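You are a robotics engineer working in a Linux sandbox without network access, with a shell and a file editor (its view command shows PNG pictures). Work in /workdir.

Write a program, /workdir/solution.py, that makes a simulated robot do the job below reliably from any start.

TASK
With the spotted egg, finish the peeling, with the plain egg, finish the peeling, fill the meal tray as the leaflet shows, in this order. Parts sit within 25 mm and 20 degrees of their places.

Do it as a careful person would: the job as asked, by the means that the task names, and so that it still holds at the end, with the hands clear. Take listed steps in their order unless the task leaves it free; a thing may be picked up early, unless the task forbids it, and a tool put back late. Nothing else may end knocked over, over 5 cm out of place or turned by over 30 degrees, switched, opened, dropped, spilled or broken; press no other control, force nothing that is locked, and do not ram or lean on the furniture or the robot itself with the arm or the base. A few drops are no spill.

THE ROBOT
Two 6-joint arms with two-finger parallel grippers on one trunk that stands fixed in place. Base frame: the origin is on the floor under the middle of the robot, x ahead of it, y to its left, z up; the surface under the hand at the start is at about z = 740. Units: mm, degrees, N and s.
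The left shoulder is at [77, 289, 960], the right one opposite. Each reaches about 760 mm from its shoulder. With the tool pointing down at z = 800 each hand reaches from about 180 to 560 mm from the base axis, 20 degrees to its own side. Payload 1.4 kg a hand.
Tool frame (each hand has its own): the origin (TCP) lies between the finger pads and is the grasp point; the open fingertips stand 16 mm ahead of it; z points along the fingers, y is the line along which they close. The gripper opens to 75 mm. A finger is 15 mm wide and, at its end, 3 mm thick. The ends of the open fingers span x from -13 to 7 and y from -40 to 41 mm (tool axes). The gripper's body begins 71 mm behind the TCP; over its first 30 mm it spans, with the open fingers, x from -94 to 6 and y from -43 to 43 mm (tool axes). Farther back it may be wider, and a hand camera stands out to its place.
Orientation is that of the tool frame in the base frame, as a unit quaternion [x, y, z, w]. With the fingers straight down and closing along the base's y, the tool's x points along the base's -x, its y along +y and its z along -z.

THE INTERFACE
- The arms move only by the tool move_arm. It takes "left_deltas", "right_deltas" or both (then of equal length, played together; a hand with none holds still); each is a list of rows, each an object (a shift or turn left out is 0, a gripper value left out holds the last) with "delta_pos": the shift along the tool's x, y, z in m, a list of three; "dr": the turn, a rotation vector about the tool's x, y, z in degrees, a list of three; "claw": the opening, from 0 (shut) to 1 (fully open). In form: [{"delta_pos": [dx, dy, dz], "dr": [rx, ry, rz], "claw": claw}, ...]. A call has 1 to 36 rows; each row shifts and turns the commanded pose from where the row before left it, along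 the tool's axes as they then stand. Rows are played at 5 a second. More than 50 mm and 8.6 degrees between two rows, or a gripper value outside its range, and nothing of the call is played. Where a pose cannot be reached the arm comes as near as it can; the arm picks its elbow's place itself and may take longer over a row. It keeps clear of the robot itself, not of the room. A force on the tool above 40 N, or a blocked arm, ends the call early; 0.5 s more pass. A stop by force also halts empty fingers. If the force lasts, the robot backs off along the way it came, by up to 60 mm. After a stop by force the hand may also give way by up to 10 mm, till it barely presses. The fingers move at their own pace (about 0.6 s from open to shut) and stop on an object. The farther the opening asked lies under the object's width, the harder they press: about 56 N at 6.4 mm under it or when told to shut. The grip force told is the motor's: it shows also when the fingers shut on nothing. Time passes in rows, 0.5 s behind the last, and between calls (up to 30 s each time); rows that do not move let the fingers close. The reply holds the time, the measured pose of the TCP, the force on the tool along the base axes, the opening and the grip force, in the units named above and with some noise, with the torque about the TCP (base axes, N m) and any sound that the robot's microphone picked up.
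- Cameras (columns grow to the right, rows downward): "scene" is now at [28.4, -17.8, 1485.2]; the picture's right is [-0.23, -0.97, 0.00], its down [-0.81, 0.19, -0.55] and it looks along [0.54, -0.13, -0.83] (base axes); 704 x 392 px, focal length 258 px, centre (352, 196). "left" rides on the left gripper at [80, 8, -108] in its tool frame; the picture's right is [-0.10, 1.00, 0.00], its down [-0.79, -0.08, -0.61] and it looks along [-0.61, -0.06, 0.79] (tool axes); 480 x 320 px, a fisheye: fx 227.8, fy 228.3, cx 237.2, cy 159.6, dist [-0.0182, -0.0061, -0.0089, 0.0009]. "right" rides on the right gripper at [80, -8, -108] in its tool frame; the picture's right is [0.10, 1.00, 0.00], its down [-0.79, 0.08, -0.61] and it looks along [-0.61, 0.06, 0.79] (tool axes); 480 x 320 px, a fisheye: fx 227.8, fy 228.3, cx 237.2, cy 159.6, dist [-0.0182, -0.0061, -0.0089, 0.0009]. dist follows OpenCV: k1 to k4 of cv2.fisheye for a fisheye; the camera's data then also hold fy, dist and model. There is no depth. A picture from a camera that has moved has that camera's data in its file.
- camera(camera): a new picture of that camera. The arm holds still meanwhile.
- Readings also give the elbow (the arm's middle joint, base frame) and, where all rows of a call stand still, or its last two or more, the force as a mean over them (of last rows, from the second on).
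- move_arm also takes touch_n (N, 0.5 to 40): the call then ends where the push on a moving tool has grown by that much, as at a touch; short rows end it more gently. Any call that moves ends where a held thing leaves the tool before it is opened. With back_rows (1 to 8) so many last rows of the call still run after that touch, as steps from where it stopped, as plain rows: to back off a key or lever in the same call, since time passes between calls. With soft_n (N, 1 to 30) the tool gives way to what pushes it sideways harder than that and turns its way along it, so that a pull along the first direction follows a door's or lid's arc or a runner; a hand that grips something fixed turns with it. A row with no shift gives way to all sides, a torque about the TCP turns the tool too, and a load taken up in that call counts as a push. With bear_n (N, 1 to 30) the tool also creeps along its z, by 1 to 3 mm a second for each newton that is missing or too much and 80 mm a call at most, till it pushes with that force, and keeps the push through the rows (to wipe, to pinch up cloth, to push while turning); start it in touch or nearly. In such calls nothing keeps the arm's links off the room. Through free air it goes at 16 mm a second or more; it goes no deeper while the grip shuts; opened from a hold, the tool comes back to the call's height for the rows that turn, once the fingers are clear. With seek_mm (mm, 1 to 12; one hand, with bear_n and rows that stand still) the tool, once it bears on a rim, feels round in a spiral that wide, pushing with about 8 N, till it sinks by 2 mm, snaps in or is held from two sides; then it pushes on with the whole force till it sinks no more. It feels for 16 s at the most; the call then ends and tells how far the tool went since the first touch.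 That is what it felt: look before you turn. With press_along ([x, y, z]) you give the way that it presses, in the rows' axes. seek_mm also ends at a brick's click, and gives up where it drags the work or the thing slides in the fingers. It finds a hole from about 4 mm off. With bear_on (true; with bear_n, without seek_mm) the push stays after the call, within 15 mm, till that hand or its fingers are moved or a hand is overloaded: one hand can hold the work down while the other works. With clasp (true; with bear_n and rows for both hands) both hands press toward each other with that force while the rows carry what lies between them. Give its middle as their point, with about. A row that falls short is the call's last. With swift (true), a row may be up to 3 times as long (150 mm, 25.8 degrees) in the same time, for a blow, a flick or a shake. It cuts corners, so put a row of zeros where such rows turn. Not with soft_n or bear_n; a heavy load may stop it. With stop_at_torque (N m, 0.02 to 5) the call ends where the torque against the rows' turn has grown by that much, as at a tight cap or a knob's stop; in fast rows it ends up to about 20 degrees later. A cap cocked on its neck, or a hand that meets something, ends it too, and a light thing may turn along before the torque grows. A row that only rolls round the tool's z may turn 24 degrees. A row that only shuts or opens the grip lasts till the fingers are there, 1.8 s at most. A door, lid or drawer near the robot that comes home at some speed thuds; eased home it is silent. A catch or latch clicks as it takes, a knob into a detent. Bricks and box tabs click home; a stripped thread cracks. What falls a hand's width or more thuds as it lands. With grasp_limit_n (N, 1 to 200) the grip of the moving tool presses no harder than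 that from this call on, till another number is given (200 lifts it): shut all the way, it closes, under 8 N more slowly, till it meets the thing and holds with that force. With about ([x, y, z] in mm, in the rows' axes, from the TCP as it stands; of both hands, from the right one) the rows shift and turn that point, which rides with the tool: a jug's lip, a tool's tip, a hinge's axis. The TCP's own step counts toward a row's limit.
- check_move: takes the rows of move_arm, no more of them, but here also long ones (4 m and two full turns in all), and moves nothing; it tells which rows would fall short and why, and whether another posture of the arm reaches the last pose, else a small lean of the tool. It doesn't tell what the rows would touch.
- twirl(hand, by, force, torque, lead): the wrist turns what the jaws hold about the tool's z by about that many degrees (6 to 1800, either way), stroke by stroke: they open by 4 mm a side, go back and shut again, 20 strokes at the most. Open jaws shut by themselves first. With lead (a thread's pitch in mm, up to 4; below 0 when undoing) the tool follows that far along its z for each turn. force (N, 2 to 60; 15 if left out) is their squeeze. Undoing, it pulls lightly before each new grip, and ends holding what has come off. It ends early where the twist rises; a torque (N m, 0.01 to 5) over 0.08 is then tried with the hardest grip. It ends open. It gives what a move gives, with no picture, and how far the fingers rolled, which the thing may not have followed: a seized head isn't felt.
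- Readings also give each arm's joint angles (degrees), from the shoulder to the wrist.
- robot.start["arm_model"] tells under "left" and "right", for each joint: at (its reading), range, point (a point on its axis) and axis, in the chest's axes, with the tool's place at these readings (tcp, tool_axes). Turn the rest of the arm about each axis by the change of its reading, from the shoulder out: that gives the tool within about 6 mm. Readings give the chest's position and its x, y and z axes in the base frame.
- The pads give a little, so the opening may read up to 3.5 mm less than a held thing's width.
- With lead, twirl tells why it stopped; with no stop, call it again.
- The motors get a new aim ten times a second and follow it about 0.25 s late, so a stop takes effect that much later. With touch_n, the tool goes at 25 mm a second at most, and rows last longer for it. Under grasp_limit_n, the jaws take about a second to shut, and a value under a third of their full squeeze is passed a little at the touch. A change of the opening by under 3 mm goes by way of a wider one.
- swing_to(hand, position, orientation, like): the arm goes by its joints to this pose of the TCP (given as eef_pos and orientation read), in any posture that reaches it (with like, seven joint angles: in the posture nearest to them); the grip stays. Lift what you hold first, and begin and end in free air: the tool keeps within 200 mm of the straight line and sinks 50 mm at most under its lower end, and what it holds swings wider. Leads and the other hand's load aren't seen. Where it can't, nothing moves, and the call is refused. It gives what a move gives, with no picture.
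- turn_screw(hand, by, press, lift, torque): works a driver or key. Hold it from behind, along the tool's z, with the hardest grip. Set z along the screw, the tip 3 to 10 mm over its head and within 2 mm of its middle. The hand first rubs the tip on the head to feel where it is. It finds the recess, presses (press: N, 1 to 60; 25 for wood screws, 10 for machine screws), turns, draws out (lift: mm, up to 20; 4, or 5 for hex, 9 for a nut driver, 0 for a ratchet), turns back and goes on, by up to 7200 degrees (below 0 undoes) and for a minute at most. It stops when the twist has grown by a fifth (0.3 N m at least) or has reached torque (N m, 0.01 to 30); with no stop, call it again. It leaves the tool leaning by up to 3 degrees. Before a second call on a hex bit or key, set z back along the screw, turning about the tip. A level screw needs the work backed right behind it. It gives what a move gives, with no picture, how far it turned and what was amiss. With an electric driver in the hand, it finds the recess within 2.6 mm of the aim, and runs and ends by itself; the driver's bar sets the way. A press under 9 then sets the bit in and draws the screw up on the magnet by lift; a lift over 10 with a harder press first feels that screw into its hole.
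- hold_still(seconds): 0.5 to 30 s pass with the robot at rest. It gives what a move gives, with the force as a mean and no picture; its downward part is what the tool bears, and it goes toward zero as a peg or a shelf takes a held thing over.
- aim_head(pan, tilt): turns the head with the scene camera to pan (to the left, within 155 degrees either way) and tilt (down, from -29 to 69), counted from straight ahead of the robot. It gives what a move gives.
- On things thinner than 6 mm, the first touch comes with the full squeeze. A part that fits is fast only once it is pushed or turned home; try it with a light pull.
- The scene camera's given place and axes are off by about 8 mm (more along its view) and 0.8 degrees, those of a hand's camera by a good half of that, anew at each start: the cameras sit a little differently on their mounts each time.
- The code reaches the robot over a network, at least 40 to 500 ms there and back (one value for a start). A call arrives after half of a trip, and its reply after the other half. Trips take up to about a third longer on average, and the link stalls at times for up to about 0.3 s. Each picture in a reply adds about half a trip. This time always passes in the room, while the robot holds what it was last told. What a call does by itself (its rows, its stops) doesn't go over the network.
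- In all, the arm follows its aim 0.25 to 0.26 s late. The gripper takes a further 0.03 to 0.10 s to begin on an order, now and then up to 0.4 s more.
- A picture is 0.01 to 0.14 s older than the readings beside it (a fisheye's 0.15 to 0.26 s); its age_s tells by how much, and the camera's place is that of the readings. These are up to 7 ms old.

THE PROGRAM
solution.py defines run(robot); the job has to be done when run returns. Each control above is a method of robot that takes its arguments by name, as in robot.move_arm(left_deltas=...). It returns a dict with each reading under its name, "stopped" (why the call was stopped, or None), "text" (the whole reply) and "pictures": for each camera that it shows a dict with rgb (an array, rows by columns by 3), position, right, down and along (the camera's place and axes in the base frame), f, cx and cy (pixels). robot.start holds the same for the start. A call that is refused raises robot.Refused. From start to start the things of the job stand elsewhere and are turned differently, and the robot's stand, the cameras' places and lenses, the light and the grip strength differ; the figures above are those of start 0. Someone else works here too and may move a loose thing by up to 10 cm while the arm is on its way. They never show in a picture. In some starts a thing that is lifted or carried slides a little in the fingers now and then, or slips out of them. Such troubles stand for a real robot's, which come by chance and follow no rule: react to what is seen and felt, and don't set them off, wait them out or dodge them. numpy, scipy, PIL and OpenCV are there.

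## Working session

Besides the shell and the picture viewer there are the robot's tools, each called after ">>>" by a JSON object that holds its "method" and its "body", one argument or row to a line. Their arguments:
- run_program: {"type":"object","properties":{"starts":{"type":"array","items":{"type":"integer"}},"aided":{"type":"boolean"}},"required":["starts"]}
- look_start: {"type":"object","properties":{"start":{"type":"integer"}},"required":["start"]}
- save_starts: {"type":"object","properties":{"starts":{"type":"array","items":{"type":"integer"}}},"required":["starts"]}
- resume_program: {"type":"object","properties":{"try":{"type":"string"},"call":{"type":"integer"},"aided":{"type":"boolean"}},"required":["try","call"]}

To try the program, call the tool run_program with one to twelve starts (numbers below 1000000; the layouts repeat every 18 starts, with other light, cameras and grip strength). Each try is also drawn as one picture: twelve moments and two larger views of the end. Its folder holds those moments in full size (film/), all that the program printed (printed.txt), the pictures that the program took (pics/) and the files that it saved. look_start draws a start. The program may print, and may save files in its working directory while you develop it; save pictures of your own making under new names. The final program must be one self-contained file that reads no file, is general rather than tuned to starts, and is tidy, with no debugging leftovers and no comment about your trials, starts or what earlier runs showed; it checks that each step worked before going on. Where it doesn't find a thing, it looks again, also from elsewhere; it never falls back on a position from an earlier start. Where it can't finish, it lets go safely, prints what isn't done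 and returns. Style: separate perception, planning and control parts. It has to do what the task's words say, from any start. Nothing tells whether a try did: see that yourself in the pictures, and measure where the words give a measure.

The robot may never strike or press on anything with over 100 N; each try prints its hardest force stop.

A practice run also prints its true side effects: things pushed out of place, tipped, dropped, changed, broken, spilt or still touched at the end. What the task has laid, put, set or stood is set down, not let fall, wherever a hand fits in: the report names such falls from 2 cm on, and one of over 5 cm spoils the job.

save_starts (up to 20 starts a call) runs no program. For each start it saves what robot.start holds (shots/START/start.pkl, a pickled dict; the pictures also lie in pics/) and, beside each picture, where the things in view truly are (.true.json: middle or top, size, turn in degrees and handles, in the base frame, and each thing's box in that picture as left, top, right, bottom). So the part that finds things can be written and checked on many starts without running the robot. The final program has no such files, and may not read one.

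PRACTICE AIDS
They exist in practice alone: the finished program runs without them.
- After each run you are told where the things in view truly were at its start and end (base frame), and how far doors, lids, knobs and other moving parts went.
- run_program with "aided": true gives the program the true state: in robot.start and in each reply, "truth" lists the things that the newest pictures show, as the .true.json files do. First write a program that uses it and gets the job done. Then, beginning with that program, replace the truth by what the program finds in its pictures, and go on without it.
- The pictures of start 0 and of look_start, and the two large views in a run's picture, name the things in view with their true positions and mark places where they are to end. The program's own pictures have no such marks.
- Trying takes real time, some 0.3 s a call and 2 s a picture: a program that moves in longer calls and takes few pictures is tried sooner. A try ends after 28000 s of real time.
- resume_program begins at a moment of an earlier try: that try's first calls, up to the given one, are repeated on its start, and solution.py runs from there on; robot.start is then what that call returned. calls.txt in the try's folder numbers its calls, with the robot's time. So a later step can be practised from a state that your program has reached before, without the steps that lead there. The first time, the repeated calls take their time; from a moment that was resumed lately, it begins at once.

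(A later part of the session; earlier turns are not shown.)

```bash
cd /workdir; sed -n 294,398p src/b_perception.py
```

```text
    hits = []
    while len(hits) < most and best.max() > 0.05:
        spot = np.unravel_index(best.argmax(), best.shape)
        pose = level(grid[spot], yaws[np.argmax([score[spot] for score in scores])])
        hits.append((float(best[spot]), pose))
        best[(abs(transform(inverse(pose), grid)) < 1.3 * kind.half).all(-1)] = -1
    return hits


def tray_direction(view, pose):
    """The empty tray's pose or the same turned half round, whichever leaves the floors free of edges."""
    steepness = np.hypot(*np.gradient(view.log_brightness))
    floors = ground_grid(np.zeros(3), TRAY.half[:2], 4.0).reshape(-1, 3)
    floors = floors[hollow_distance(TRAY, floors + 100 * Z) < -16]

    def roughness(candidate):
        pixels = view.project(transform(candidate, floors))
        return dot(sample(steepness, pixels), sample(view.seen, pixels)) / (sample(view.seen, pixels).sum() + 1)

    return min((pose, pose @ turn(Z, 180)), key=roughness)


def leaflet_points(across, up):
    """Points on the leaflet's face (its own frame) from shares of its half width and its length."""
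    lean = np.radians(LEAFLET_LEAN)
    up = np.asarray(up) * LEAFLET_LENGTH
    return np.c_[up * np.sin(lean), np.asarray(across) * LEAFLET_WIDTH / 2, up * np.cos(lean)]


def find_leaflet(view):
    """Pose of the leaflet: a pale board with the blue table before it and beside its foot."""
    face = leaflet_points(*combinations(np.linspace(-0.96, 0.96, 9), [0.03, 0.15, 0.4, 0.9]))
    around = np.vstack([leaflet_points(np.linspace(-1, 1, 16), np.zeros(16)) - 14 * X,
                        leaflet_points(*combinations([-1.05, 1.05], [0.02, 0.06, 0.1, 0.15, 0.2]))])
    blue = cv2.GaussianBlur(ramp(view.blue - view.red, 0.12, 0.3), (0, 0), 1)
    paper = cv2.GaussianBlur(view.pale * ramp(view.brightness / np.percentile(view.brightness, 97), 0.4, 0.9), (0, 0), 1)
    best, span, count = np.array([780.0, -80.0, 0.0]), np.array([180.0, 450.0, 30.0]), (19, 31, 11)
    for _ in range(3):
        x, y, yaw = combinations(*(np.linspace(b - s, b + s, n) for b, s, n in zip(best, span, count)))
        poses = level(np.c_[x, y, np.full(len(x), TABLE_Z)], yaw)
        score = (sample(paper - blue, view.project(transform(poses, face))).mean(1)
                 + sample(blue, view.project(transform(poses, around))).mean(1))
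        best, span, count = np.c_[x, y, yaw][score.argmax()], 3 * span / count, (9, 9, 9)
    return poses[score.argmax()] if score.max() > 0.9 else None


# ---------------------------------------------------------------- eggs and their shell

EGG_POINTS, EGG_NORMALS = on_egg(np.arange(240) * 137.508, np.degrees(np.arccos(np.linspace(-1, 1, 242)[1:-1])))
EGG_BARE = is_bare(EGG_POINTS)
EGG_AREAS = norm(EGG_POINTS / EGG.half ** 2) * EGG.half[1] * 4 / len(EGG_POINTS)


def egg_pixels(view, poses):
    """Pixels of an egg's surface points, and how squarely each faces the camera."""
    points = transform(poses, EGG_POINTS)
    return view.project(points), dot(transform(attitude(poses), EGG_NORMALS), unit(at(view.pose) - points)).clip(0)


def egg_matches(view, poses, offsets):
    """How well an egg's brown and white match the picture, for each pose and each offset in pixels.
    Brown counts most, since loose shell and steel look like the white."""
    evidence = np.stack([2 * view.orange - 1, 1.4 * view.pale - 1 + 0.3 * view.orange]) * view.seen
    margin = 1 + np.abs(offsets).max()
    evidence = np.pad(evidence, ((0, 0), (2 * margin,) * 2, (2 * margin,) * 2)).astype(np.float32)
    _, height, width = evidence.shape
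    pixels, facing = egg_pixels(view, poses)
    pixels = (np.round(pixels).astype(int) + 2 * margin).clip(margin, [width - margin, height - margin])
    cells = (EGG_BARE * height + pixels[..., 1]) * width + pixels[..., 0]
    weights = (facing * EGG_AREAS).astype(np.float32)
    return np.stack([dot(evidence.take(cells + down * width + right), weights) for right, down in offsets], -1)


def fit_egg(view, position, expected, spread):
    """Fit of an egg that lies near a position. The nearer that is to its expected pose,
    the more it is held to the expected attitude."""
    trust = ramp(norm(position - at(expected)), 45, 15)
    yaw, roll = combinations(yaw_of(expected) + np.arange(-180, 180, 15), np.arange(0, 360, 20))
    poses = shift(position) @ turn(Z, yaw) @ turn(X, roll)
    pixel_size = norm(position - at(view.pose)) / view.focal[0]
    offsets = np.round(np.stack(combinations(*[np.arange(-12, 12.1, 3)] * 2), -1) / pixel_size).astype(int)
    matches = egg_matches(view, poses, offsets)

    def likely(poses):
        alike = np.sum(poses[..., :3, :3] * expected[:3, :3], -2)
        return (0.01 + trust * 0.1) * alike[..., 0] + (0.01 + trust * 0.03) * alike[..., 2]

    scores, fits = matches.max(1) + likely(poses), []
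    for _ in range(2):
        best = scores.argmax()
        middle = view.on_plane(view.project(position) + offsets[matches[best].argmax()], position[2])
        fits.append(fit_outline(view, EGG, shift(middle) @ attitude(poses[best]), spread, (5, 3, 2)))
        scores[(abs(wrap(yaw - yaw[best])) < 25) & (abs(wrap(roll - roll[best])) < 45)] = -9
    return max(fits, key=lambda fit: egg_match(view, fit.pose) + 0.2 * fit.agreeing + likely(fit.pose))


def egg_match(view, pose):
    return egg_matches(view, pose, [(0, 0)])[0]


def spottiness(view, pose):
    """Share of an egg's brown that is dark spots; NaN if too little of it shows."""
    size = int(4.5 * view.focal[0] / norm(at(pose) - at(view.pose))) * 2 + 1
    red = np.log(cv2.GaussianBlur(view.rgb[..., 0].astype(np.float32), (0, 0), 0.6) + 6)
    dips = np.minimum(np.log(cv2.medianBlur(view.rgb[..., 0].copy(), size + 4) + 6.0) - red,
```

```bash
cd /workdir; sed -n 1,330p src/c_planning.py
```

```text
# ======================================================================
# Planning
# ======================================================================

HOVER = 55.0            # how far the hand waits and looks above a grasp or a place
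RELEASE_GAP = 2.0       # room that each finger needs to let go
PLATFORM_EDGE, PLATFORM_TOP = 180.0, 900.0


# ---------------------------------------------------------------- clearance

def hand_model():
    """Points on the hand (tool frame): x, y, z, how it moves with the half opening, room it needs."""
    sections = ((16, (-6, 0, 6), 3, 0), (10, (-9, 7), 4.5, 0), (4, (-13, -3, 7), 6, 0), (-3, (-18, 7), 8, 0),
                (-11, (-24, -8, 7), 10, 1), (-30, (-48, -20, 7), 17, 2), (-52, (-92, -64, -36, -14, 7), 27, 4))
    fingers = [(x, side * y, z, side, room) for z, xs, thickness, room in sections
               for x in xs for y in (0, thickness) for side in (1, -1)]
    body = [(x, y, z, 0, 5) for x in (-94, -60, -27, 6) for y in (-43, 0, 43) for z in (-60, -100)]
    camera_and_wrist = [(90, 0, -121, 0, 28), (45, 0, -110, 0, 22), (-44, 0, -166, 0, 60)]
    return np.array(fingers + body + camera_and_wrist, float)


HAND = hand_model()
FINGERTIPS = HAND[HAND[:, 2] >= 10]


def hand_points(model, tools, openings):
    return transform(tools, model[:, :3] + np.multiply.outer(np.divide(openings, 2), model[:, 3])[..., None] * Y)


def distance_to_things(things, points):
    """Distance to the nearest of the things. A food makes way for a light push, so reaching into one counts for less."""
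    distance = np.full(points.shape[:-1], 99.0)
    for thing in things:
        radius = np.hypot(*thing.kind.half[:2])
        near = (abs(points - at(thing.pose)) < np.array([radius, radius, thing.kind.half[2]]) + 75).all(-1)
        gap = thing.distance(points[near])
        distance[near] = np.minimum(distance[near], gap if thing.kind in HOLLOWS else np.maximum(gap, gap / 6))
    return distance


def distance_to_room(table, points, top=True):
    """Distance to the robot's platform, the leaflet and the table top."""
    distance = np.maximum(points[..., 0] - PLATFORM_EDGE, points[..., 2] - PLATFORM_TOP)
    if top:
        distance = np.minimum(distance, points[..., 2] - TABLE_Z)
    if table.leaflet is not None:
        local = transform(inverse(table.leaflet @ turn(Y, LEAFLET_LEAN)), points)
        outside = np.maximum(np.maximum(-local[..., 0], abs(local[..., 1]) - LEAFLET_WIDTH / 2), local[..., 2] - LEAFLET_LENGTH)
        distance = np.minimum(distance, outside - 8)
    return distance


def others(table, thing):
    return [other for other in table.things if other is not thing]


def hand_clearance(table, things, tools, openings, model=HAND):
    points = hand_points(model, tools, openings)
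    return (np.minimum(distance_to_things(things, points), distance_to_room(table, points)) - model[:, 4]).min(-1)


def ring_round(kind, height):
    """Points round a food (its own frame) at a height above its underside."""
    inset = kind.edge - np.sqrt(kind.edge ** 2 - max(kind.edge - height, 0) ** 2)
    ring = rounded_rectangle(*(2 * (kind.half[:2] - inset)), kind.corner - inset, height - kind.half[2])
    return along_loop(ring, 11.0)[0]


def side_room(table, thing, poses):
    """Room beside a food that lies at each of these poses."""
    ring = np.vstack([ring_round(thing.kind, height) for height in (8, thing.kind.half[2] + 2)])
    points = transform(levelled(poses), ring)
    things = others(table, thing)
    room = distance_to_things([other for other in things if other.kind not in HOLLOWS], points)
    for vessel in (other for other in things if other.kind in HOLLOWS):
        room = np.minimum(room, vessel.distance(points, floor=False))
    return room.min(-1)


def way_up(tools):
    """The upward direction in the plane of the fingers, along which the hand comes and goes."""
    closing = tools[..., :3, 1]
    return unit(Z - closing * closing[..., 2:])


def raised(tools, height=HOVER):
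    return shift(height * way_up(tools)) @ tools


def shortfall(value, plenty, least):
    """A cost that is 0 from `plenty` on, grows to 1 at `least` and is endless below that."""
    return np.where(value < least, np.inf, ramp(value, plenty, least) ** 2)


def nearness(tools, pose):
    """1 for tool poses that lie over or under a pose and are turned like it, falling to 0 for others."""
    return ramp(norm((at(tools) - at(pose))[..., :2]), 80, 10) * ramp(angle_between(tools, pose), 40, 0)


def habit_cost(arm, tools):
    """Cost for leaving the pose that the arm has, and for going back to one where it met a setback."""
    return 1.5 * (1 - nearness(tools, arm.pose)) + sum(2.5 * nearness(tools, pose) for pose in arm.shunned)


def posture_cost(arm, tools):
    """Cost of working at these poses: for slanting, and for coming near the end of the arm's reach."""
    lean, tilt = np.degrees(np.arcsin(tools[..., 2, :2].clip(-1, 1))).T * [[-1], [1]]
    margin = np.minimum(arm.reach_margin(tools), arm.reach_margin(raised(tools)))
    return ((lean - 5) / 35) ** 2 + (tilt / 25) ** 2 + 3 * shortfall(margin, 18, 2) + habit_cost(arm, tools)


def crowding_cost(table, thing, tools, widths, gaps, least):
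    """Cost for the want of room when the hand comes down to these poses with its fingers
    `gaps` away from a thing, and closes on it."""
    around = others(table, thing)
    room = np.minimum(hand_clearance(table, around, tools, widths + 2 * gaps),
                      hand_clearance(table, around, tools, widths + gaps / 2, FINGERTIPS))
    free = room >= least
    for height in (12, 30):
        room[free] = np.minimum(room[free], hand_clearance(table, around, raised(tools[free], height), (widths + 2 * gaps)[free]))
    return 4 * shortfall(room, 7, least)


# ---------------------------------------------------------------- grasps

@dataclass
class Grasps:
    """Ways of gripping one thing; each field has one entry for each way."""
    tool: np.ndarray
    width: np.ndarray
    gap: np.ndarray
    cost: np.ndarray

    def __getitem__(self, which):
        return Grasps(self.tool[which], self.width[which], self.gap[which], self.cost[which])


def width_along(kind, directions):
    """What the fingers must span to close on a food along these directions (its own frame)."""
    if kind in (EGG, TANGERINE):
        return norm(directions * kind.size)
    dx, dy, dz = abs(directions).T
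    if kind is TUB:
        return kind.size[1] + 10 * dz
    square = np.hypot(dy, dz)
    return (kind.size[1] + 13 * dx) / square + (kind is TEMPEH) * kind.size[2] * dz


def either_way(*values):
    return sorted({0, *values, *np.negative(values)})


def tools_at(thing, closing, lean, tilt, overlap, offset=0.0, height=0.0):
    """Tool poses whose fingertips reach `overlap` past a point of a thing, and the widths that they span.
    The point lies `offset` along the thing and `height` above its middle."""
    frame = levelled(thing.pose)
    tools = (frame @ shift(np.outer(offset, X) + np.outer(height, Z)) @ tool_attitude(closing, lean, tilt)
             @ shift(np.outer(overlap - FINGERTIP, Z) + np.outer(np.clip(overlap / 5, 0, 3), X)))
    return tools, width_along(thing.kind, (inverse(frame) @ tools)[:, :3, 1])


def with_gaps(tools, widths, costs):
    """Grasps with a generous and with a tight gap between the open fingers and the thing."""
    gaps = np.minimum(9, (FULL_OPENING - 2 - widths) / 2)
    grasps = Grasps(np.vstack([tools, tools]), np.r_[widths, widths], np.r_[gaps, np.minimum(gaps, 4.5)], np.r_[costs, costs + 1])
    return grasps[grasps.gap > 4]


def grasps_for(thing, by_the_end=False):
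    """Candidate grasps for carrying a food; for a short way, a long one may be taken by its end."""
    kind = thing.kind
    closings = np.arange(0, 360, 15) if kind.period in (0, 360) else [90, 270]
    tilts, heights = ([0], kind.half[2] - np.array([6.5, 4])) if kind in (TEMPEH, TUB) else (either_way(10, 20, 28), [0])
    offsets = either_way(*{ROLL: (12, 24, 34, 42), TEMPEH: (10, 20)}.get(kind, ()))
    offsets = [offset for offset in offsets if by_the_end or abs(offset) < 0.21 * kind.size[0]]
    closing, lean, tilt, overlap, offset, height = combinations(closings, np.arange(-31, 54, 6), tilts, [10, 6], offsets, heights)
    tools, widths = tools_at(thing, closing, lean, tilt, overlap, offset, height)
    lengthwise = abs(dot(tools[:, :3, 1], thing.pose[:3, 0])) * (kind.period > 0)
    return with_gaps(tools, widths, 40 * lengthwise ** 2 * (1 - lengthwise ** 2) + (offset / 22) ** 2
                     + ((10 - overlap) / 6) ** 2 + (height - heights[0]) / 3)


def is_close(A, B):
    """Whether what a hand sees from one pose still holds at another."""
    return norm(at(A) - at(B)) < 18 and angle_between(A, B) < 14


def feasible_grasps(table, arm, thing, grasps, batch=250):
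    """Those grasps that the arm can take, with their whole cost, in batches from the cheapest on."""
    fingertips = hand_points(np.array([[0, 4, FINGERTIP, 1], [0, -4, FINGERTIP, -1]]), grasps.tool, grasps.width)
    costs = grasps.cost + posture_cost(arm, grasps.tool) + litter_at(table, fingertips, 16).sum(-1) / 50
    grasps = replace(grasps, cost=costs)[np.argsort(costs)[:np.isfinite(costs).sum()]]
    for first in range(0, len(grasps.cost), batch):
        some = grasps[first:first + batch]
        least = some.cost[0]
        some.cost = some.cost + crowding_cost(table, thing, some.tool, some.width, some.gap, 1.0)
        clear = hand_clearance(table, [thing], some.tool, some.width + 2 * some.gap) > 0
        yield least, some[np.isfinite(some.cost) & clear]


# ---------------------------------------------------------------- places

@dataclass
class Places:
    """Poses in which a thing may be laid down, and what each costs."""
    pose: np.ndarray
    cost: np.ndarray
    play: float = RELEASE_GAP   # room that the hand needs there on each side


def with_slants(kind, poses, costs):
    """Places at these level poses, with the slants at which a kind may be let go."""
    rolls = {EGG: np.arange(-180, 180, 12), ROLL: either_way(8, 15), TANGERINE: either_way(12), TEMPEH: either_way(7)}
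    pitches = {EGG: either_way(9), TANGERINE: either_way(12)}
    which, roll, pitch = combinations(np.flatnonzero(np.isfinite(costs)), rolls.get(kind, [0]), pitches.get(kind, [0]))
    slant = {EGG: 0, TEMPEH: 1 / 6}.get(kind, 1 / 12)
    return Places(poses[which] @ turn(Y, pitch) @ turn(X, roll), costs[which] + (pitch / 9) ** 2 + (slant * roll) ** 2)


def places_near(table, thing, target, hand, fine=False):
    """The target and those poses near it that will do as well."""
    kind = thing.kind
    yaws = np.arange(0, 360, 15) if not kind.period else np.add.outer(np.arange(0, 360, kind.period), either_way(4, 8)).ravel()
    inward = unit((arm_base(hand) - at(target)) * [1, 1, 0])
    moves = np.outer([0, 6, 12], inward)
    if fine:
        moves = np.vstack([moves, transform(attitude(target), np.stack(combinations(*[either_way(2.5, 5)] * 2, [0]), -1))])
    move, yaw = combinations(np.arange(len(moves)), yaws)
    poses = shift(moves[move]) @ target @ turn(Z, yaw)
    twins = [replace(food, pose=meal_place(table, food)) for food in others(table, thing) if food.kind is kind]
    left_for_twin = distance_to_things(twins, transform(poses, ring_round(kind, kind.half[2]))).min(-1)
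    return with_slants(kind, poses, (norm(moves[move]) / 9) ** 2 + (wrap(yaw, kind.period or 15) / 7) ** 2
                       + 3 * shortfall(side_room(table, thing, poses), 4, -1) + 4 * ramp(left_for_twin, 10, 0) ** 2)


def meal_place(table, thing):
    """Where the leaflet puts a food."""
    x, y, yaw = next(row[2:] for row in MEAL if row[0] == thing.name)
    pose = table.tray.pose @ level([x, y, 0], yaw)
    return level(table.at_rest(thing.kind, at(pose)), yaw_of(pose))


def is_served(table, food, distance, angle):
    """Whether a food lies in its compartment, and within a distance and an angle of the leaflet's place."""
    if food.pose is None or table.tray.pose is None:
        return False
    place = meal_place(table, food)
    turned = wrap(yaw_of(food.pose) - yaw_of(place), 180) * (food.kind.period > 0)
    foot = transform(inverse(table.tray.pose) @ levelled(food.pose), ring_round(food.kind, 8))
    return norm(at(food.pose) - at(place)) < distance and abs(turned) < angle and hollow_distance(TRAY, foot, False).max() < 4


def release_opening(table, thing, tool, width):
    """How wide the fingers may open to let go without pushing what stands beside them."""
    openings = np.minimum(width + 2 * np.arange(RELEASE_GAP, 8), FULL_OPENING)
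    room = hand_clearance(table, others(table, thing), np.stack([tool] * len(openings)), openings)
    return openings[room >= min(1.5, room[0] - 0.3)].max()


@dataclass
class Move:
    """A way for one arm to grip a thing and to lay it down."""
    arm: object
    grasp: Grasps
    place: np.ndarray       # the tool's pose when the thing is down
    cost: float


def best_place(table, arm, thing, grasps, places, bound=np.inf):
    """The cheapest move with one of these grasps to one of these places, if it costs less than `bound`."""
    move = None
    for some in np.array_split(np.argsort(grasps.cost), 1 + len(grasps.cost) * len(places.cost) // 30000):
        grasp, place = combinations(some, np.arange(len(places.cost)))
        holds = inverse(thing.pose) @ grasps.tool
        cost = grasps.cost[grasp] + places.cost[place]
        worthwhile = (cost < bound) & (dot(places.pose[place, 2, :3], holds[grasp, :3, 2]) < -0.45)
        grasp, place, cost = grasp[worthwhile], place[worthwhile], cost[worthwhile]
        tools = places.pose[place] @ holds[grasp]
        cost = cost + posture_cost(arm, tools)
        for batch in np.array_split(np.argsort(cost), 1 + len(cost) // 300):
            batch = batch[cost[batch] < bound]
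            if not len(batch):
                break
            total = cost[batch] + crowding_cost(table, thing, tools[batch], grasps.width[grasp[batch]], places.play, -1.0)
            if total.min() < bound:
                best = batch[total.argmin()]
                move, bound = Move(arm, grasps[grasp[best]], tools[best], total.min()), total.min() - 0.2
    return move


def plan_move(table, arm, thing, grasps, places, bound=np.inf):
    """The cheapest move of a thing from where it lies to one of the places, or None."""
    move = None
    for least, some in feasible_grasps(table, arm, thing, grasps):
        if not len(places.cost) or least + places.cost.min() >= bound:
            break
        move = best_place(table, arm, thing, some, places, bound) or move
        bound = bound if move is None else move.cost - 0.3
    return move


def cheapest(arms, plan):
    """The cheapest of the moves that plan(arm, bound) gives, or None."""
    best = None
    for arm in arms:
        best = plan(arm, np.inf if best is None else best.cost) or best
    return best


def free_places(table, thing, positions, yaws, cost_of, most=120):
    """The cheapest level poses among these at which a food can lie by itself outside the tray, and their costs."""
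    positions = np.array([table.at_rest(thing.kind, position) for position in positions.reshape(-1, 3)
                          if not table.tray.covers(position) and (thing.kind is EGG or not table.dish.covers(position))])
    which, yaw = combinations(np.arange(len(positions)), yaws)
    poses = level(positions[which], yaw)
    around = distance_to_room(table, transform(poses, ring_round(thing.kind, 8)), top=False).min(-1)
    cost = 3 * shortfall(np.minimum(side_room(table, thing, poses), around), 35, 4)
    poses, cost = poses[np.isfinite(cost)], cost[np.isfinite(cost)]
    cost = cost + cost_of(poses)
    keep = np.argsort(cost)[:min(most, np.isfinite(cost).sum())]
    return poses[keep], cost[keep]


def relay_places(table, arms, thing, target):
    """Free places at which one of the arms could grip a thing in the way that its target calls for."""
    grasps = grasps_for(thing)
    lowest = (hand_points(HAND, grasps.tool, grasps.width + 18)[..., 2] - HAND[:, 4]).min(-1)
    grasps = grasps[lowest > at(thing.pose)[2] - thing.kind.half[2] + 1.5]
```

```bash
cd /workdir; sed -n 330,600p src/c_planning.py
```

```text
    grasps = grasps[lowest > at(thing.pose)[2] - thing.kind.half[2] + 1.5]
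    last = cheapest(arms, lambda arm, bound: best_place(
        table, arm, thing, grasps, places_near(table, thing, target, arm.hand), bound))
    if last is None:
        return None
    hold = inverse(levelled(thing.pose)) @ last.grasp.tool

    def cost_of(poses):
        cost = posture_cost(last.arm, poses @ hold) + norm(at(poses) - at(thing.pose)) / 150
        cost[norm((at(poses) - arm_base(last.arm.hand))[:, :2]) > 520] += 3
        some = np.argsort(cost)[:1500]
        crowding = np.full(len(cost), np.inf)
        crowding[some] = crowding_cost(table, thing, poses[some] @ hold, np.full(len(some), last.grasp.width), 9.0, 1.0)
        return cost + crowding

    positions = ground_grid(np.array([470.0, -60, 0]), (190, 450), 35)
    return with_slants(thing.kind, *free_places(table, thing, positions, yaw_of(thing.pose) + np.arange(0, 360, 20), cost_of))


def spare_places(table, thing):
    """Free places close to a held thing."""
    yaws = yaw_of(thing.pose) + np.arange(-60, 61, 20)
    return with_slants(thing.kind, *free_places(table, thing, ground_grid(at(thing.pose), 280, 28), yaws,
                                                lambda poses: norm(at(poses) - at(thing.pose)) / 40, 400))


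# ---------------------------------------------------------------- far things

DRAG_RADIUS = 35.0      # the farther from its middle than this a thing is drawn, the more it turns instead of sliding


def strain(arm, kind, poses):
    """How hard a thing is to reach: its distance from the arm, and more if a long one lies crosswise."""
    across = np.sin(np.radians(yaw_of(poses) - azimuth(arm.hand, at(poses)))) ** 2
    return norm((at(poses) - arm_base(arm.hand))[..., :2]) + 120 * across * (kind.period == 180)


def nearer_roll_first(table, arms):
    """The rolls are alike, so let the first be the one that is easier to reach; it may lie in the other's way."""
    rolls = [food for food in table.things if food.kind is ROLL]
    poses = sorted((roll.pose for roll in rolls), key=lambda pose: min(strain(arm, ROLL, pose) for arm in arms))
    for roll, pose in zip(rolls, poses):
        roll.pose = pose


def nearer_places(table, arm, thing):
    """Free places close by at which a far thing would be easier for an arm to grip."""
    def cost_of(poses):
        gain = strain(arm, thing.kind, thing.pose) - strain(arm, thing.kind, poses)
        return 6 * shortfall(gain, 130, 15) + norm(at(poses) - at(thing.pose)) / 60

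    yaws = yaw_of(thing.pose) + np.arange(-90, 91, 15)
    return with_slants(thing.kind, *free_places(table, thing, ground_grid(at(thing.pose), 220, 18), yaws, cost_of, 300))


def drawn(thing, offsets, strokes):
    """The poses that a thing takes when the points that lie at offsets along it are drawn by strokes."""
    swing = np.outer(offsets, levelled(thing.pose)[:3, 1])
    angles = dot(swing, strokes) / (DRAG_RADIUS ** 2 + offsets ** 2)
    return nudged(thing.pose, np.c_[strokes - swing * angles[:, None], np.outer(np.degrees(angles), Z)])


def pressing_poses(arm, thing, offset):
    """Tool poses that lay the shut fingers flat on top of a thing, at an offset along it, and their costs."""
    point = at(thing.pose @ shift(offset * X))
    heading, pitch, roll, past = combinations(azimuth(arm.hand, point) + np.array(either_way(10, 20)),
                                              np.arange(36, 70, 4), [-90, -75, 75, 90], [18, 12, 6])
    tools = (shift(point + turn(Z, heading)[:, :3, 0] * past[:, None] + (thing.kind.half[2] + 25) * Z)
             @ tool_attitude(heading + 90, pitch) @ turn(Z, roll) @ shift(-FINGERTIP * Z))
    for _ in range(5):
        gaps = thing.distance(hand_points(HAND[HAND[:, 2] > -20], tools, np.zeros(len(tools)))).min(-1)
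        tools = shift(-np.outer(gaps, Z)) @ tools
    costs = (3 * shortfall(arm.reach_margin(tools), 8, 1.5) + ((heading - heading.mean()) / 20) ** 2
             + ((18 - past) / 8) ** 2 + abs(abs(roll) - 90) / 40 + abs(pitch - 52) / 30 + 2 * habit_cost(arm, tools))
    best = np.argsort(costs)[:min(120, np.isfinite(costs).sum())]
    return tools[best], costs[best]


def plan_draw(table, arm, thing, bound=np.inf):
    """The move that presses the fingers on a far thing and draws it so that it gets easier to reach; or None."""
    def crowding(tools):
        return 4 * shortfall(hand_clearance(table, others(table, thing), shift(-3 * Z) @ tools, np.zeros(len(tools))), 10, 1)

    aside, length = combinations(either_way(20, 40, 60, 80), [15, 26, 38])
    strokes = -length[:, None] * turn(Z, azimuth(arm.hand, at(thing.pose)) + aside)[:, :3, 0]
    least_room, move = min(0, side_room(table, thing, thing.pose[None])[0] - 0.2), None
    for offset in either_way(*{ROLL: (20, 38), TEMPEH: (20,)}.get(thing.kind, ())):
        tools, costs = pressing_poses(arm, thing, offset)
        if not len(tools):
            continue
        costs = costs + crowding(tools)
        ends = drawn(thing, np.full(len(strokes), offset), strokes)
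        worth = (10 * shortfall(strain(arm, thing.kind, thing.pose) - strain(arm, thing.kind, ends), 80, 2)
                 + 3 * shortfall(side_room(table, thing, ends), 20, least_room))
        for k in np.argsort(worth):
            if worth[k] + costs.min() >= bound:
                break
            total = worth[k] + costs + crowding(shift(strokes[k]) @ tools)
            if total.min() < bound:
                tool, bound = tools[total.argmin()], total.min()
                move = Move(arm, Grasps(tool, 0.0, 0.0, bound), shift(strokes[k]) @ tool, bound)
    return move


# ---------------------------------------------------------------- peeling

# A piece of shell comes off when something has slid some way over it: the pads do that on the
# flanks, and the floor of the dish on the underside and the blunt end.

RUB_FROM, RUB_TO = 3.0, 16.0    # how far the fingertips reach past the egg's middle before and after a rub
SCOUR_SWAY = 9.0                # how far an egg is drawn over the floor to each side


def off_flanks(egg, tools):
    """Angle between the line along which the fingers close and the line through an egg's flanks."""
    return np.degrees(np.arccos(abs(tools[:, :3, 1] @ egg.pose[:3, 1]).clip(0, 1)))


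def plan_rub(table, arm, egg, bound=np.inf):
    """The move whose grasp is the lower end of a stroke down an egg's flanks; or None."""
    closing, lean, tilt = combinations(np.add.outer([90, 270], either_way(8)).ravel(), np.arange(-22, 27, 4), either_way(5))
    tools, widths = tools_at(egg, closing, lean, tilt, np.full(len(lean), RUB_TO - 1))
    costs = (wrap(closing, 90) / 6) ** 2 + (lean / 14) ** 2 + (tilt / 5) ** 2 + shortfall(-off_flanks(egg, tools), -15, -34)
    best = min((some[some.cost.argmin()] for _, some in feasible_grasps(table, arm, egg, with_gaps(tools, widths, costs))
                if len(some.cost)), key=lambda grasp: grasp.cost, default=None)
    return Move(arm, best, best.tool, best.cost) if best is not None and best.cost < bound else None


def side_grasps(egg):
    """Grasps across an egg with the camera over its blunt end; best with the pads on its flanks,
    where they can't catch another piece."""
    closing, lean, tilt, overlap = combinations([90], np.arange(-34, 54, 6), either_way(6, 12, 18, 26), [9, 6])
    tools, widths = tools_at(egg, closing, lean, tilt, overlap)
    return with_gaps(tools, widths, np.minimum(off_flanks(egg, tools) / 11, 3) ** 2 + (overlap < 9))


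def places_in_dish(table, arm, egg, cost_of):
    """The cheapest free level poses for an egg in the dish, and their costs.
    `cost_of` gets the poses and how far each lies beyond the middle of the dish."""
    outward = unit((at(table.dish.pose) - arm_base(arm.hand)) * [1, 1, 0])
    grid = transform(table.dish.pose, ground_grid(np.zeros(3), DISH.half[:2] - 38, 11).reshape(-1, 3))
    yaws = yaw_of(egg.pose) + np.arange(-180, 180, 20)
    return free_places(table, egg, grid, yaws, lambda poses: (
        cost_of(poses, dot(at(poses) - at(table.dish.pose), outward)) + abs(wrap(yaw_of(poses) - yaw_of(egg.pose))) / 90), 150)


def resting_places(table, arm, egg):
    """Clean places on the near side of the dish where an egg lies with its flanks level and with room all round,
    and from which the hand can tip it onto its blunt end."""
    tipping = tool_attitude(90, -28) @ shift(-7 * Z)

    def cost_of(poses, beyond):
        beside = transform(poses, np.array([[42.0, 0, 0], [-42, 0, 0], [0, 36, 0], [0, -36, 0]]))
        room = distance_to_things(others(table, egg), beside + 5 * Z).min(-1)
        return (litter_at(table, at(poses), 26) / 25 + litter_at(table, beside, 14).sum(-1) / 100
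                + 4 * ramp(room, 12, -6) ** 2 + ((beyond + 22) / 22) ** 2 + np.minimum(posture_cost(arm, poses @ tipping), 12))

    poses, costs = places_in_dish(table, arm, egg, cost_of)
    which, roll, pitch = combinations(np.arange(len(costs)), np.arange(-180, 180, 10), either_way(8))
    return Places(poses[which] @ turn(Y, pitch) @ turn(X, roll), costs[which] + (pitch / 7) ** 2
                  + np.minimum((wrap(roll, 180) / 9) ** 2, 9 + abs(wrap(roll, 180)) / 10) + 5 * (abs(roll) > 90))


def scouring_places(table, arm, egg, piece):
    """Clean places on the far side of the dish where an egg would touch the floor with a piece of its shell."""
    def cost_of(poses, beyond):
        return litter_at(table, at(poses), 24) / 40 + 16 * ramp(beyond, 60, -20) ** 2 + norm(at(poses) - at(egg.pose)) / 60

    poses, costs = places_in_dish(table, arm, egg, cost_of)
    roll_now = np.degrees(np.arctan2(egg.pose[2, 1], egg.pose[2, 2]))
    rolls, pitches = (roll_now + np.array(either_way(12)), [-68, -73, -78]) if piece == CAP else (either_way(12, 24), either_way(11, 22))
    which, roll, pitch = combinations(np.arange(len(costs)), rolls, pitches)
    poses = poses[which] @ turn(Y, pitch) @ turn(X, roll)
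    poses[:, 2, 3] += norm(poses[:, 2, :3] * EGG.half) - EGG.half[2]
    off_floor = np.degrees(np.arccos(np.clip(poses[:, 2, :3] @ (X if piece == CAP else Z), -1, 1)))
    costs = costs[which] + 4 * shortfall(-off_floor, -12, -26 if piece == CAP else -31)
    return Places(poses[np.isfinite(costs)], costs[np.isfinite(costs)], SCOUR_SWAY)


# ---------------------------------------------------------------- paths

UPRIGHT = 999   # in place of a pull: the way leads through an upright pose near the arm's base


def parking(hand):
    """A tool pose beside the work, out of the way of the other arm and of the scene camera."""
    return shift([260, 470 * SIDE[hand], 980]) @ tool_attitude(90 + 35 * SIDE[hand])


def viewpoint(arm, thing, bound):
    """The move to a pose from which a hand's camera overlooks a thing; None if the arm has none."""
    closing, lean, height = combinations(azimuth(arm.hand, at(thing.pose)) + 90 + np.arange(-60, 61, 20), [5, 15, 25, 40], [250, 220])
    tools = tool_attitude(closing, lean)
    cameras = at(thing.pose) - transform(tools, unit(np.array([[-0.35, 0, 0.94]])))[:, 0] * height[:, None]
    tools = shift(cameras - transform(tools, np.array([[80.0, 0, -108]]))[:, 0]) @ tools
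    costs = (3 * shortfall(arm.reach_margin(tools), 25, 5) + abs(lean - 15) / 20
             + abs(wrap(closing - 90 - azimuth(arm.hand, at(tools)))) / 60 + 2 * habit_cost(arm, tools))
    return Move(arm, None, tools[costs.argmin()], costs.min()) if costs.min() < bound else None


def waypoint(hand, tool):
    """A tool pose as azimuth, radius, height, closing direction against the azimuth, tilt and lean."""
    closing, tilt, lean = Rotation.from_matrix((tool @ turn(Y, 180))[:3, :3]).as_euler('ZXY', degrees=True)
    swing, offset = azimuth(hand, at(tool)), at(tool) - arm_base(hand)
    return np.array([swing, norm(offset[:2]), at(tool)[2], wrap(closing - swing), tilt, -lean])


def pose_at(hand, waypoints):
    swing, radius, z, closing, tilt, lean = waypoints.T
    position = np.c_[radius * np.cos(np.radians(swing)), radius * np.sin(np.radians(swing)), z] + arm_base(hand) * [1, 1, 0]
    return shift(position) @ tool_attitude(swing + closing + 90, lean, tilt)


def lookouts(hand):
    """Tool poses from which a hand's camera sees wide stretches of the table."""
    return pose_at(hand, np.array([[swing * SIDE[hand], 380, 970, 0, 0, 0] for swing in (5, -35)], float))


def eased(length):
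    """Shares of a leg for its rows, starting and ending softly; `length` is in full-speed rows."""
    share = np.linspace(0, 1, 2 + int(1.5 * length))[1:]
    return share * share * (3 - 2 * share)


def straight(start, goal, pace):
    """Rows along a straight line, of at most `pace` mm each."""
    step = step_between(start, goal)
    return nudged(start, np.outer(eased(max(norm(step[:3]) / pace, norm(step[3:]) / min(7, pace / 3))), step))


def arc(hand, start, goal, pull, pace):
    """Rows that swing round the arm's base from one waypoint to another, drawn in by `pull` half way."""
    def poses(share):
        return pose_at(hand, start + np.outer(share, goal - start) - np.outer(np.sin(np.pi * share) * pull, np.eye(6)[1]))

    probe = poses(np.linspace(0, 1, 21))
    fastest = max(norm(np.diff(at(probe), axis=0)).max() / pace, angle_between(probe[:-1], probe[1:]).max() / min(7.5, pace / 5))
    return poses(eased(20 * fastest))


def plan_path(table, arm, goal, opening, load=None):
    """Rows from the arm's pose to a goal, over the things between, and no higher than need be.
    `load` is the thing in the hand."""
    things = others(table, load)
    pace, wanted = (45, 22) if load is None else (30, 13)

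    def clearance(tools):
        room = hand_clearance(table, things, tools, np.full(len(tools), opening))
        if load is not None:
            points = np.vstack([ring_round(load.kind, height) for height in (1, 8, load.kind.half[2])])
            points = transform(tools @ inverse(arm.pose) @ levelled(load.pose), points)
            room = np.minimum(room, np.minimum(distance_to_things(things, points), distance_to_room(table, points)).min(-1))
        return room

    first, last = waypoint(arm.hand, arm.pose), waypoint(arm.hand, goal)
    ends = np.stack([arm.pose, goal])
    end_room, spare = clearance(ends), min(0.0, arm.reach_margin(ends).min()) - 0.5
    options = []
    for rise, pull in sorted(zip(*combinations([0, 15, 35, 65, 110, 170], [0, 40, 100, 180, UPRIGHT])), key=lambda o: o[0] + o[1] / 4):
        a, b = (np.r_[end[:2], max(end[2], min(first[2], last[2]) + rise), end[3:]] for end in (first, last))
        upright = np.array([(a[0] + b[0]) / 2, 450, max(a[2], b[2]), 0, 0, 10])
        across = [(a, upright, 0), (upright, b, 0)] if pull == UPRIGHT else [(a, b, pull)]
        rows = np.vstack([arc(arm.hand, *leg, pace) for leg in ((first, a, 0), *across, (b, last, 0))
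                          if norm(leg[1] - leg[0]) > 0.01] or [goal[None]])
        needed = np.min(end_room[:, None] - 2 + 0.15 * norm(at(rows) - at(ends)[:, None]), 0).clip(max=wanted)
        lack = max(0, np.max(needed - clearance(rows))) + 3 * max(0, spare - arm.reach_margin(rows).min())
        if lack == 0:
            return rows
        options.append((lack, len(options), rows))
    return min(options)[2]
```

```bash
cd /workdir; cat src/d_control.py
```

```text
# ======================================================================
# Control
# ======================================================================

OUTWARD_DRIFT = 0.35    # of the hand, for each mm that its command lies below it


class Setback(Exception):
    """A step did not go as planned; the job looks again and retries."""
    tries_used = 1


class Lost(Setback):
    """A thing is not where it was thought to be."""
    reason = 'is not where it was expected'

    def __init__(self, thing):
        super().__init__(f'the {thing.name} {self.reason}')
        self.thing = thing


class Stuck(Lost):
    """No move can be planned with a thing where it is thought to be; another look seldom helps."""
    reason = 'leaves no way to go on'
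    tries_used = 7


def require(*things):
    for thing in things:
        if thing.pose is None:
            raise Lost(thing)


class Arm:
    """One arm with its gripper and camera. Its poses are true ones: the readings with `bias` added."""

    def __init__(self, robot, hand):
        self.robot, self.hand = robot, hand
        self.bias = np.zeros(6)
        self.calibrated = False
        self.mounts = []            # measured errors of the camera's place on the hand
        self.shunned = []           # poses at which the present step met a setback
        self.tint = TABLE_TINT
        self._take(robot.start)
        self.command = self.reading
        self.trim = np.zeros(6)     # what the command must be ahead of the pose, for sag and friction

    def _take(self, reply):
        self.reading = shift(reply[self.hand + '_eef_pos'])
        self.reading[:3, :3] = Rotation.from_quat(reply[self.hand + '_orientation']).as_matrix()
        self.opening = reply[self.hand + '_opening']

    @property
    def pose(self):
        return nudged(self.reading, self.bias)

    @property
    def aim(self):
        """The pose that the arm was last told to take."""
        return nudged(nudged(self.command, -self.trim), self.bias)

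    def reach_margin(self, tools):
        return reach_margin(self.hand, nudged(tools, -self.bias))

    def _within_reach(self, commands):
        inward = unit((arm_base(self.hand) - at(commands)) * [1, 1, 0])
        for _ in range(25):
            commands = shift(inward * (joints(self.hand, commands)[1] < 0.3)[:, None]) @ commands
        return commands

    def _play(self, commands, opening=None, **options):
        """Send a row for each commanded pose."""
        rows, before = [], self.command
        for command in commands:
            step = step_between(np.eye(4), inverse(before) @ command)
            count = int(max(norm(step[:3]) / 49, norm(step[3:]) / 8.4)) + 1
            for pose in nudged(np.eye(4), np.outer(np.arange(count), step / count)):
                rows.append({'delta_pos': (pose[:3, :3].T @ step[:3] / count / 1000).tolist(), 'dr': (step[3:] / count).tolist()})
            before = command
        if opening is not None:
            rows[0]['claw'] = float(np.clip(opening / FULL_OPENING, 0, 1))
        for first in range(0, len(rows), 36):
            try:
                reply = self.robot.move_arm(**{self.hand + '_deltas': rows[first:first + 36]}, **options)
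            except self.robot.Refused as refusal:
                raise Setback(f'a move of the {self.hand} arm was refused: {refusal}') from refusal
            self._take(reply)
            if reply['stopped'] or 'out of reach' in reply['text']:
                self.command, self.trim = self.reading, np.zeros(6)
                raise Setback(f"the {self.hand} arm stopped: {reply['stopped'] or 'out of reach'}")
        self.command = commands[-1]

    def follow(self, path, opening=None):
        self._play(self._within_reach(nudged(nudged(path, -self.bias), self.trim)), opening)

    def take_up_slack(self):
        """Carry the present lag of the arm over to the moves that follow."""
        self.trim = step_between(self.reading, self.command)

    def go(self, goal, pace, opening=None):
        """Go straight to a pose."""
        self.follow(straight(self.aim, goal, pace), opening)

    def settle(self, goal, tolerance=1.3, axes=(1, 1, 1)):
        """Correct the command until the tool is at a pose, along the given base axes."""
        for _ in range(3):
            miss = step_between(self.pose, goal) * np.r_[axes, 1, 1, 1]
            if norm(miss[:3]) < tolerance:
                return
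            self.trim = (self.trim + 0.9 * miss).clip([-14] * 3 + [-4] * 3, [14] * 3 + [4] * 3)
            self.go(goal, 8)

    def come_over(self, goal, height, opening=None):
        """Come to rest exactly above a pose, from somewhat higher up."""
        self.take_up_slack()
        above = dot(at(self.pose) - at(goal), way_up(goal))
        if norm(at(raised(goal, above)) - at(self.pose)) > 3 or angle_between(self.pose, goal) > 3:
            self.go(raised(goal, max(above, height)), 15, opening)
        self.go(raised(goal, height), 15, opening)
        self.settle(raised(goal, height), 2.0, (1, 1, 0))

    def come_down(self, goal):
        """Come down on a pose from just above it."""
        self.take_up_slack()
        above = dot(at(self.pose) - at(goal), way_up(goal))
        if norm(at(raised(goal, above)) - at(self.pose)) > 1.5:
            self.go(raised(goal, above), 8)
            self.settle(raised(goal, above), 1.5, (1, 1, 0))
        self.go(goal, 9)

    def rise(self, height, pace=15):
        self.go(raised(self.pose, height), pace)

    def set_fingers(self, opening, rows=3):
        self._play([self.command] * rows, opening)

    def grip(self, force):
        self._play([self.command] * 2, 0, grasp_limit_n=force)
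        self.wait_for_fingers()

    def wait_for_fingers(self):
        for _ in range(5):
            before = self.opening
            self._play([self.command] * 2)
            if abs(self.opening - before) < 0.6:
                return

    def _pressing(self, pose, depth):
        """The aim with which the tool presses straight down at a pose. The soft joints
        give way outward under a load, so that aim lies inward as well as below."""
        inward = unit((arm_base(self.hand) - at(pose)) * [1, 1, 0])
        return shift(depth * (OUTWARD_DRIFT * inward - Z)) @ pose

    def stroke_down(self, length, enough):
        """Push the hand down step by step, for a length or until `enough()`; returns how far it went."""
        start, gone, depth = self.pose, 0.0, 5.0
        while gone < length and depth < 36 and not enough():
            depth += 4
            self.go(self._pressing(shift(-gone * Z) @ start, depth), 6)
            gone, depth = at(start)[2] - at(self.pose)[2], depth + gone - (at(start)[2] - at(self.pose)[2])
        self.go(self.pose, 12)
        return gone

    def scour(self, pose, depth, sway):
        """Press what is held on the floor at a pose, and draw it to and fro along the closing line."""
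        self.take_up_slack()
        pressed, across = self._pressing(pose, depth), sway * unit(pose[:3, 1] * [1, 1, 0])
        for side in (0, 1, -1, 1, -1, 0):
            self.go(shift(side * across) @ pressed, 12)
        self.go(pose, 12)

    def draw(self, start, end, depth):
        """Press the fingers on something at one pose, draw them to another and lift them."""
        self.take_up_slack()
        self.go(shift(12 * Z) @ start, 12)
        self.settle(shift(12 * Z) @ start, 2.0)
        self.take_up_slack()
        self.go(self._pressing(start, depth), 8)
        self.go(self._pressing(end, depth), 7)
        self.go(shift(HOVER * Z) @ self.pose, 15)

    def look(self):
        """A view of the hand's camera once it is steady, with the hand itself marked as hidden."""
        for _ in range(4):
            before = self.reading
            self._play([self.command])
            if norm(step_between(before, self.reading) * [1, 1, 1, 3, 3, 3]) < 2.5:
                break
        picture = self.robot.camera(camera=self.hand)['pictures'][self.hand]
        view = View(picture, camera_pose(picture), self.tint)
        self.tint = view.tint
        mount = inverse(self.reading) @ view.pose
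        if len(self.mounts) < 5 and self.opening > FULL_OPENING - 1.5:
            error = mount_error(view, self.reading)
            if error is not None:
                self.mounts.append(step_between(mount, inverse(self.reading) @ nudged(view.pose, error)))
        view.pose = self.pose @ nudged(mount, np.median(self.mounts or [np.zeros(6)], 0))
        hide_hand(view, self.pose, self.opening)
        return view

    def correct(self, step):
        """Add a measured error of the tool's pose to the bias."""
        self.bias = step_between(self.reading, nudged(self.pose, step))
```

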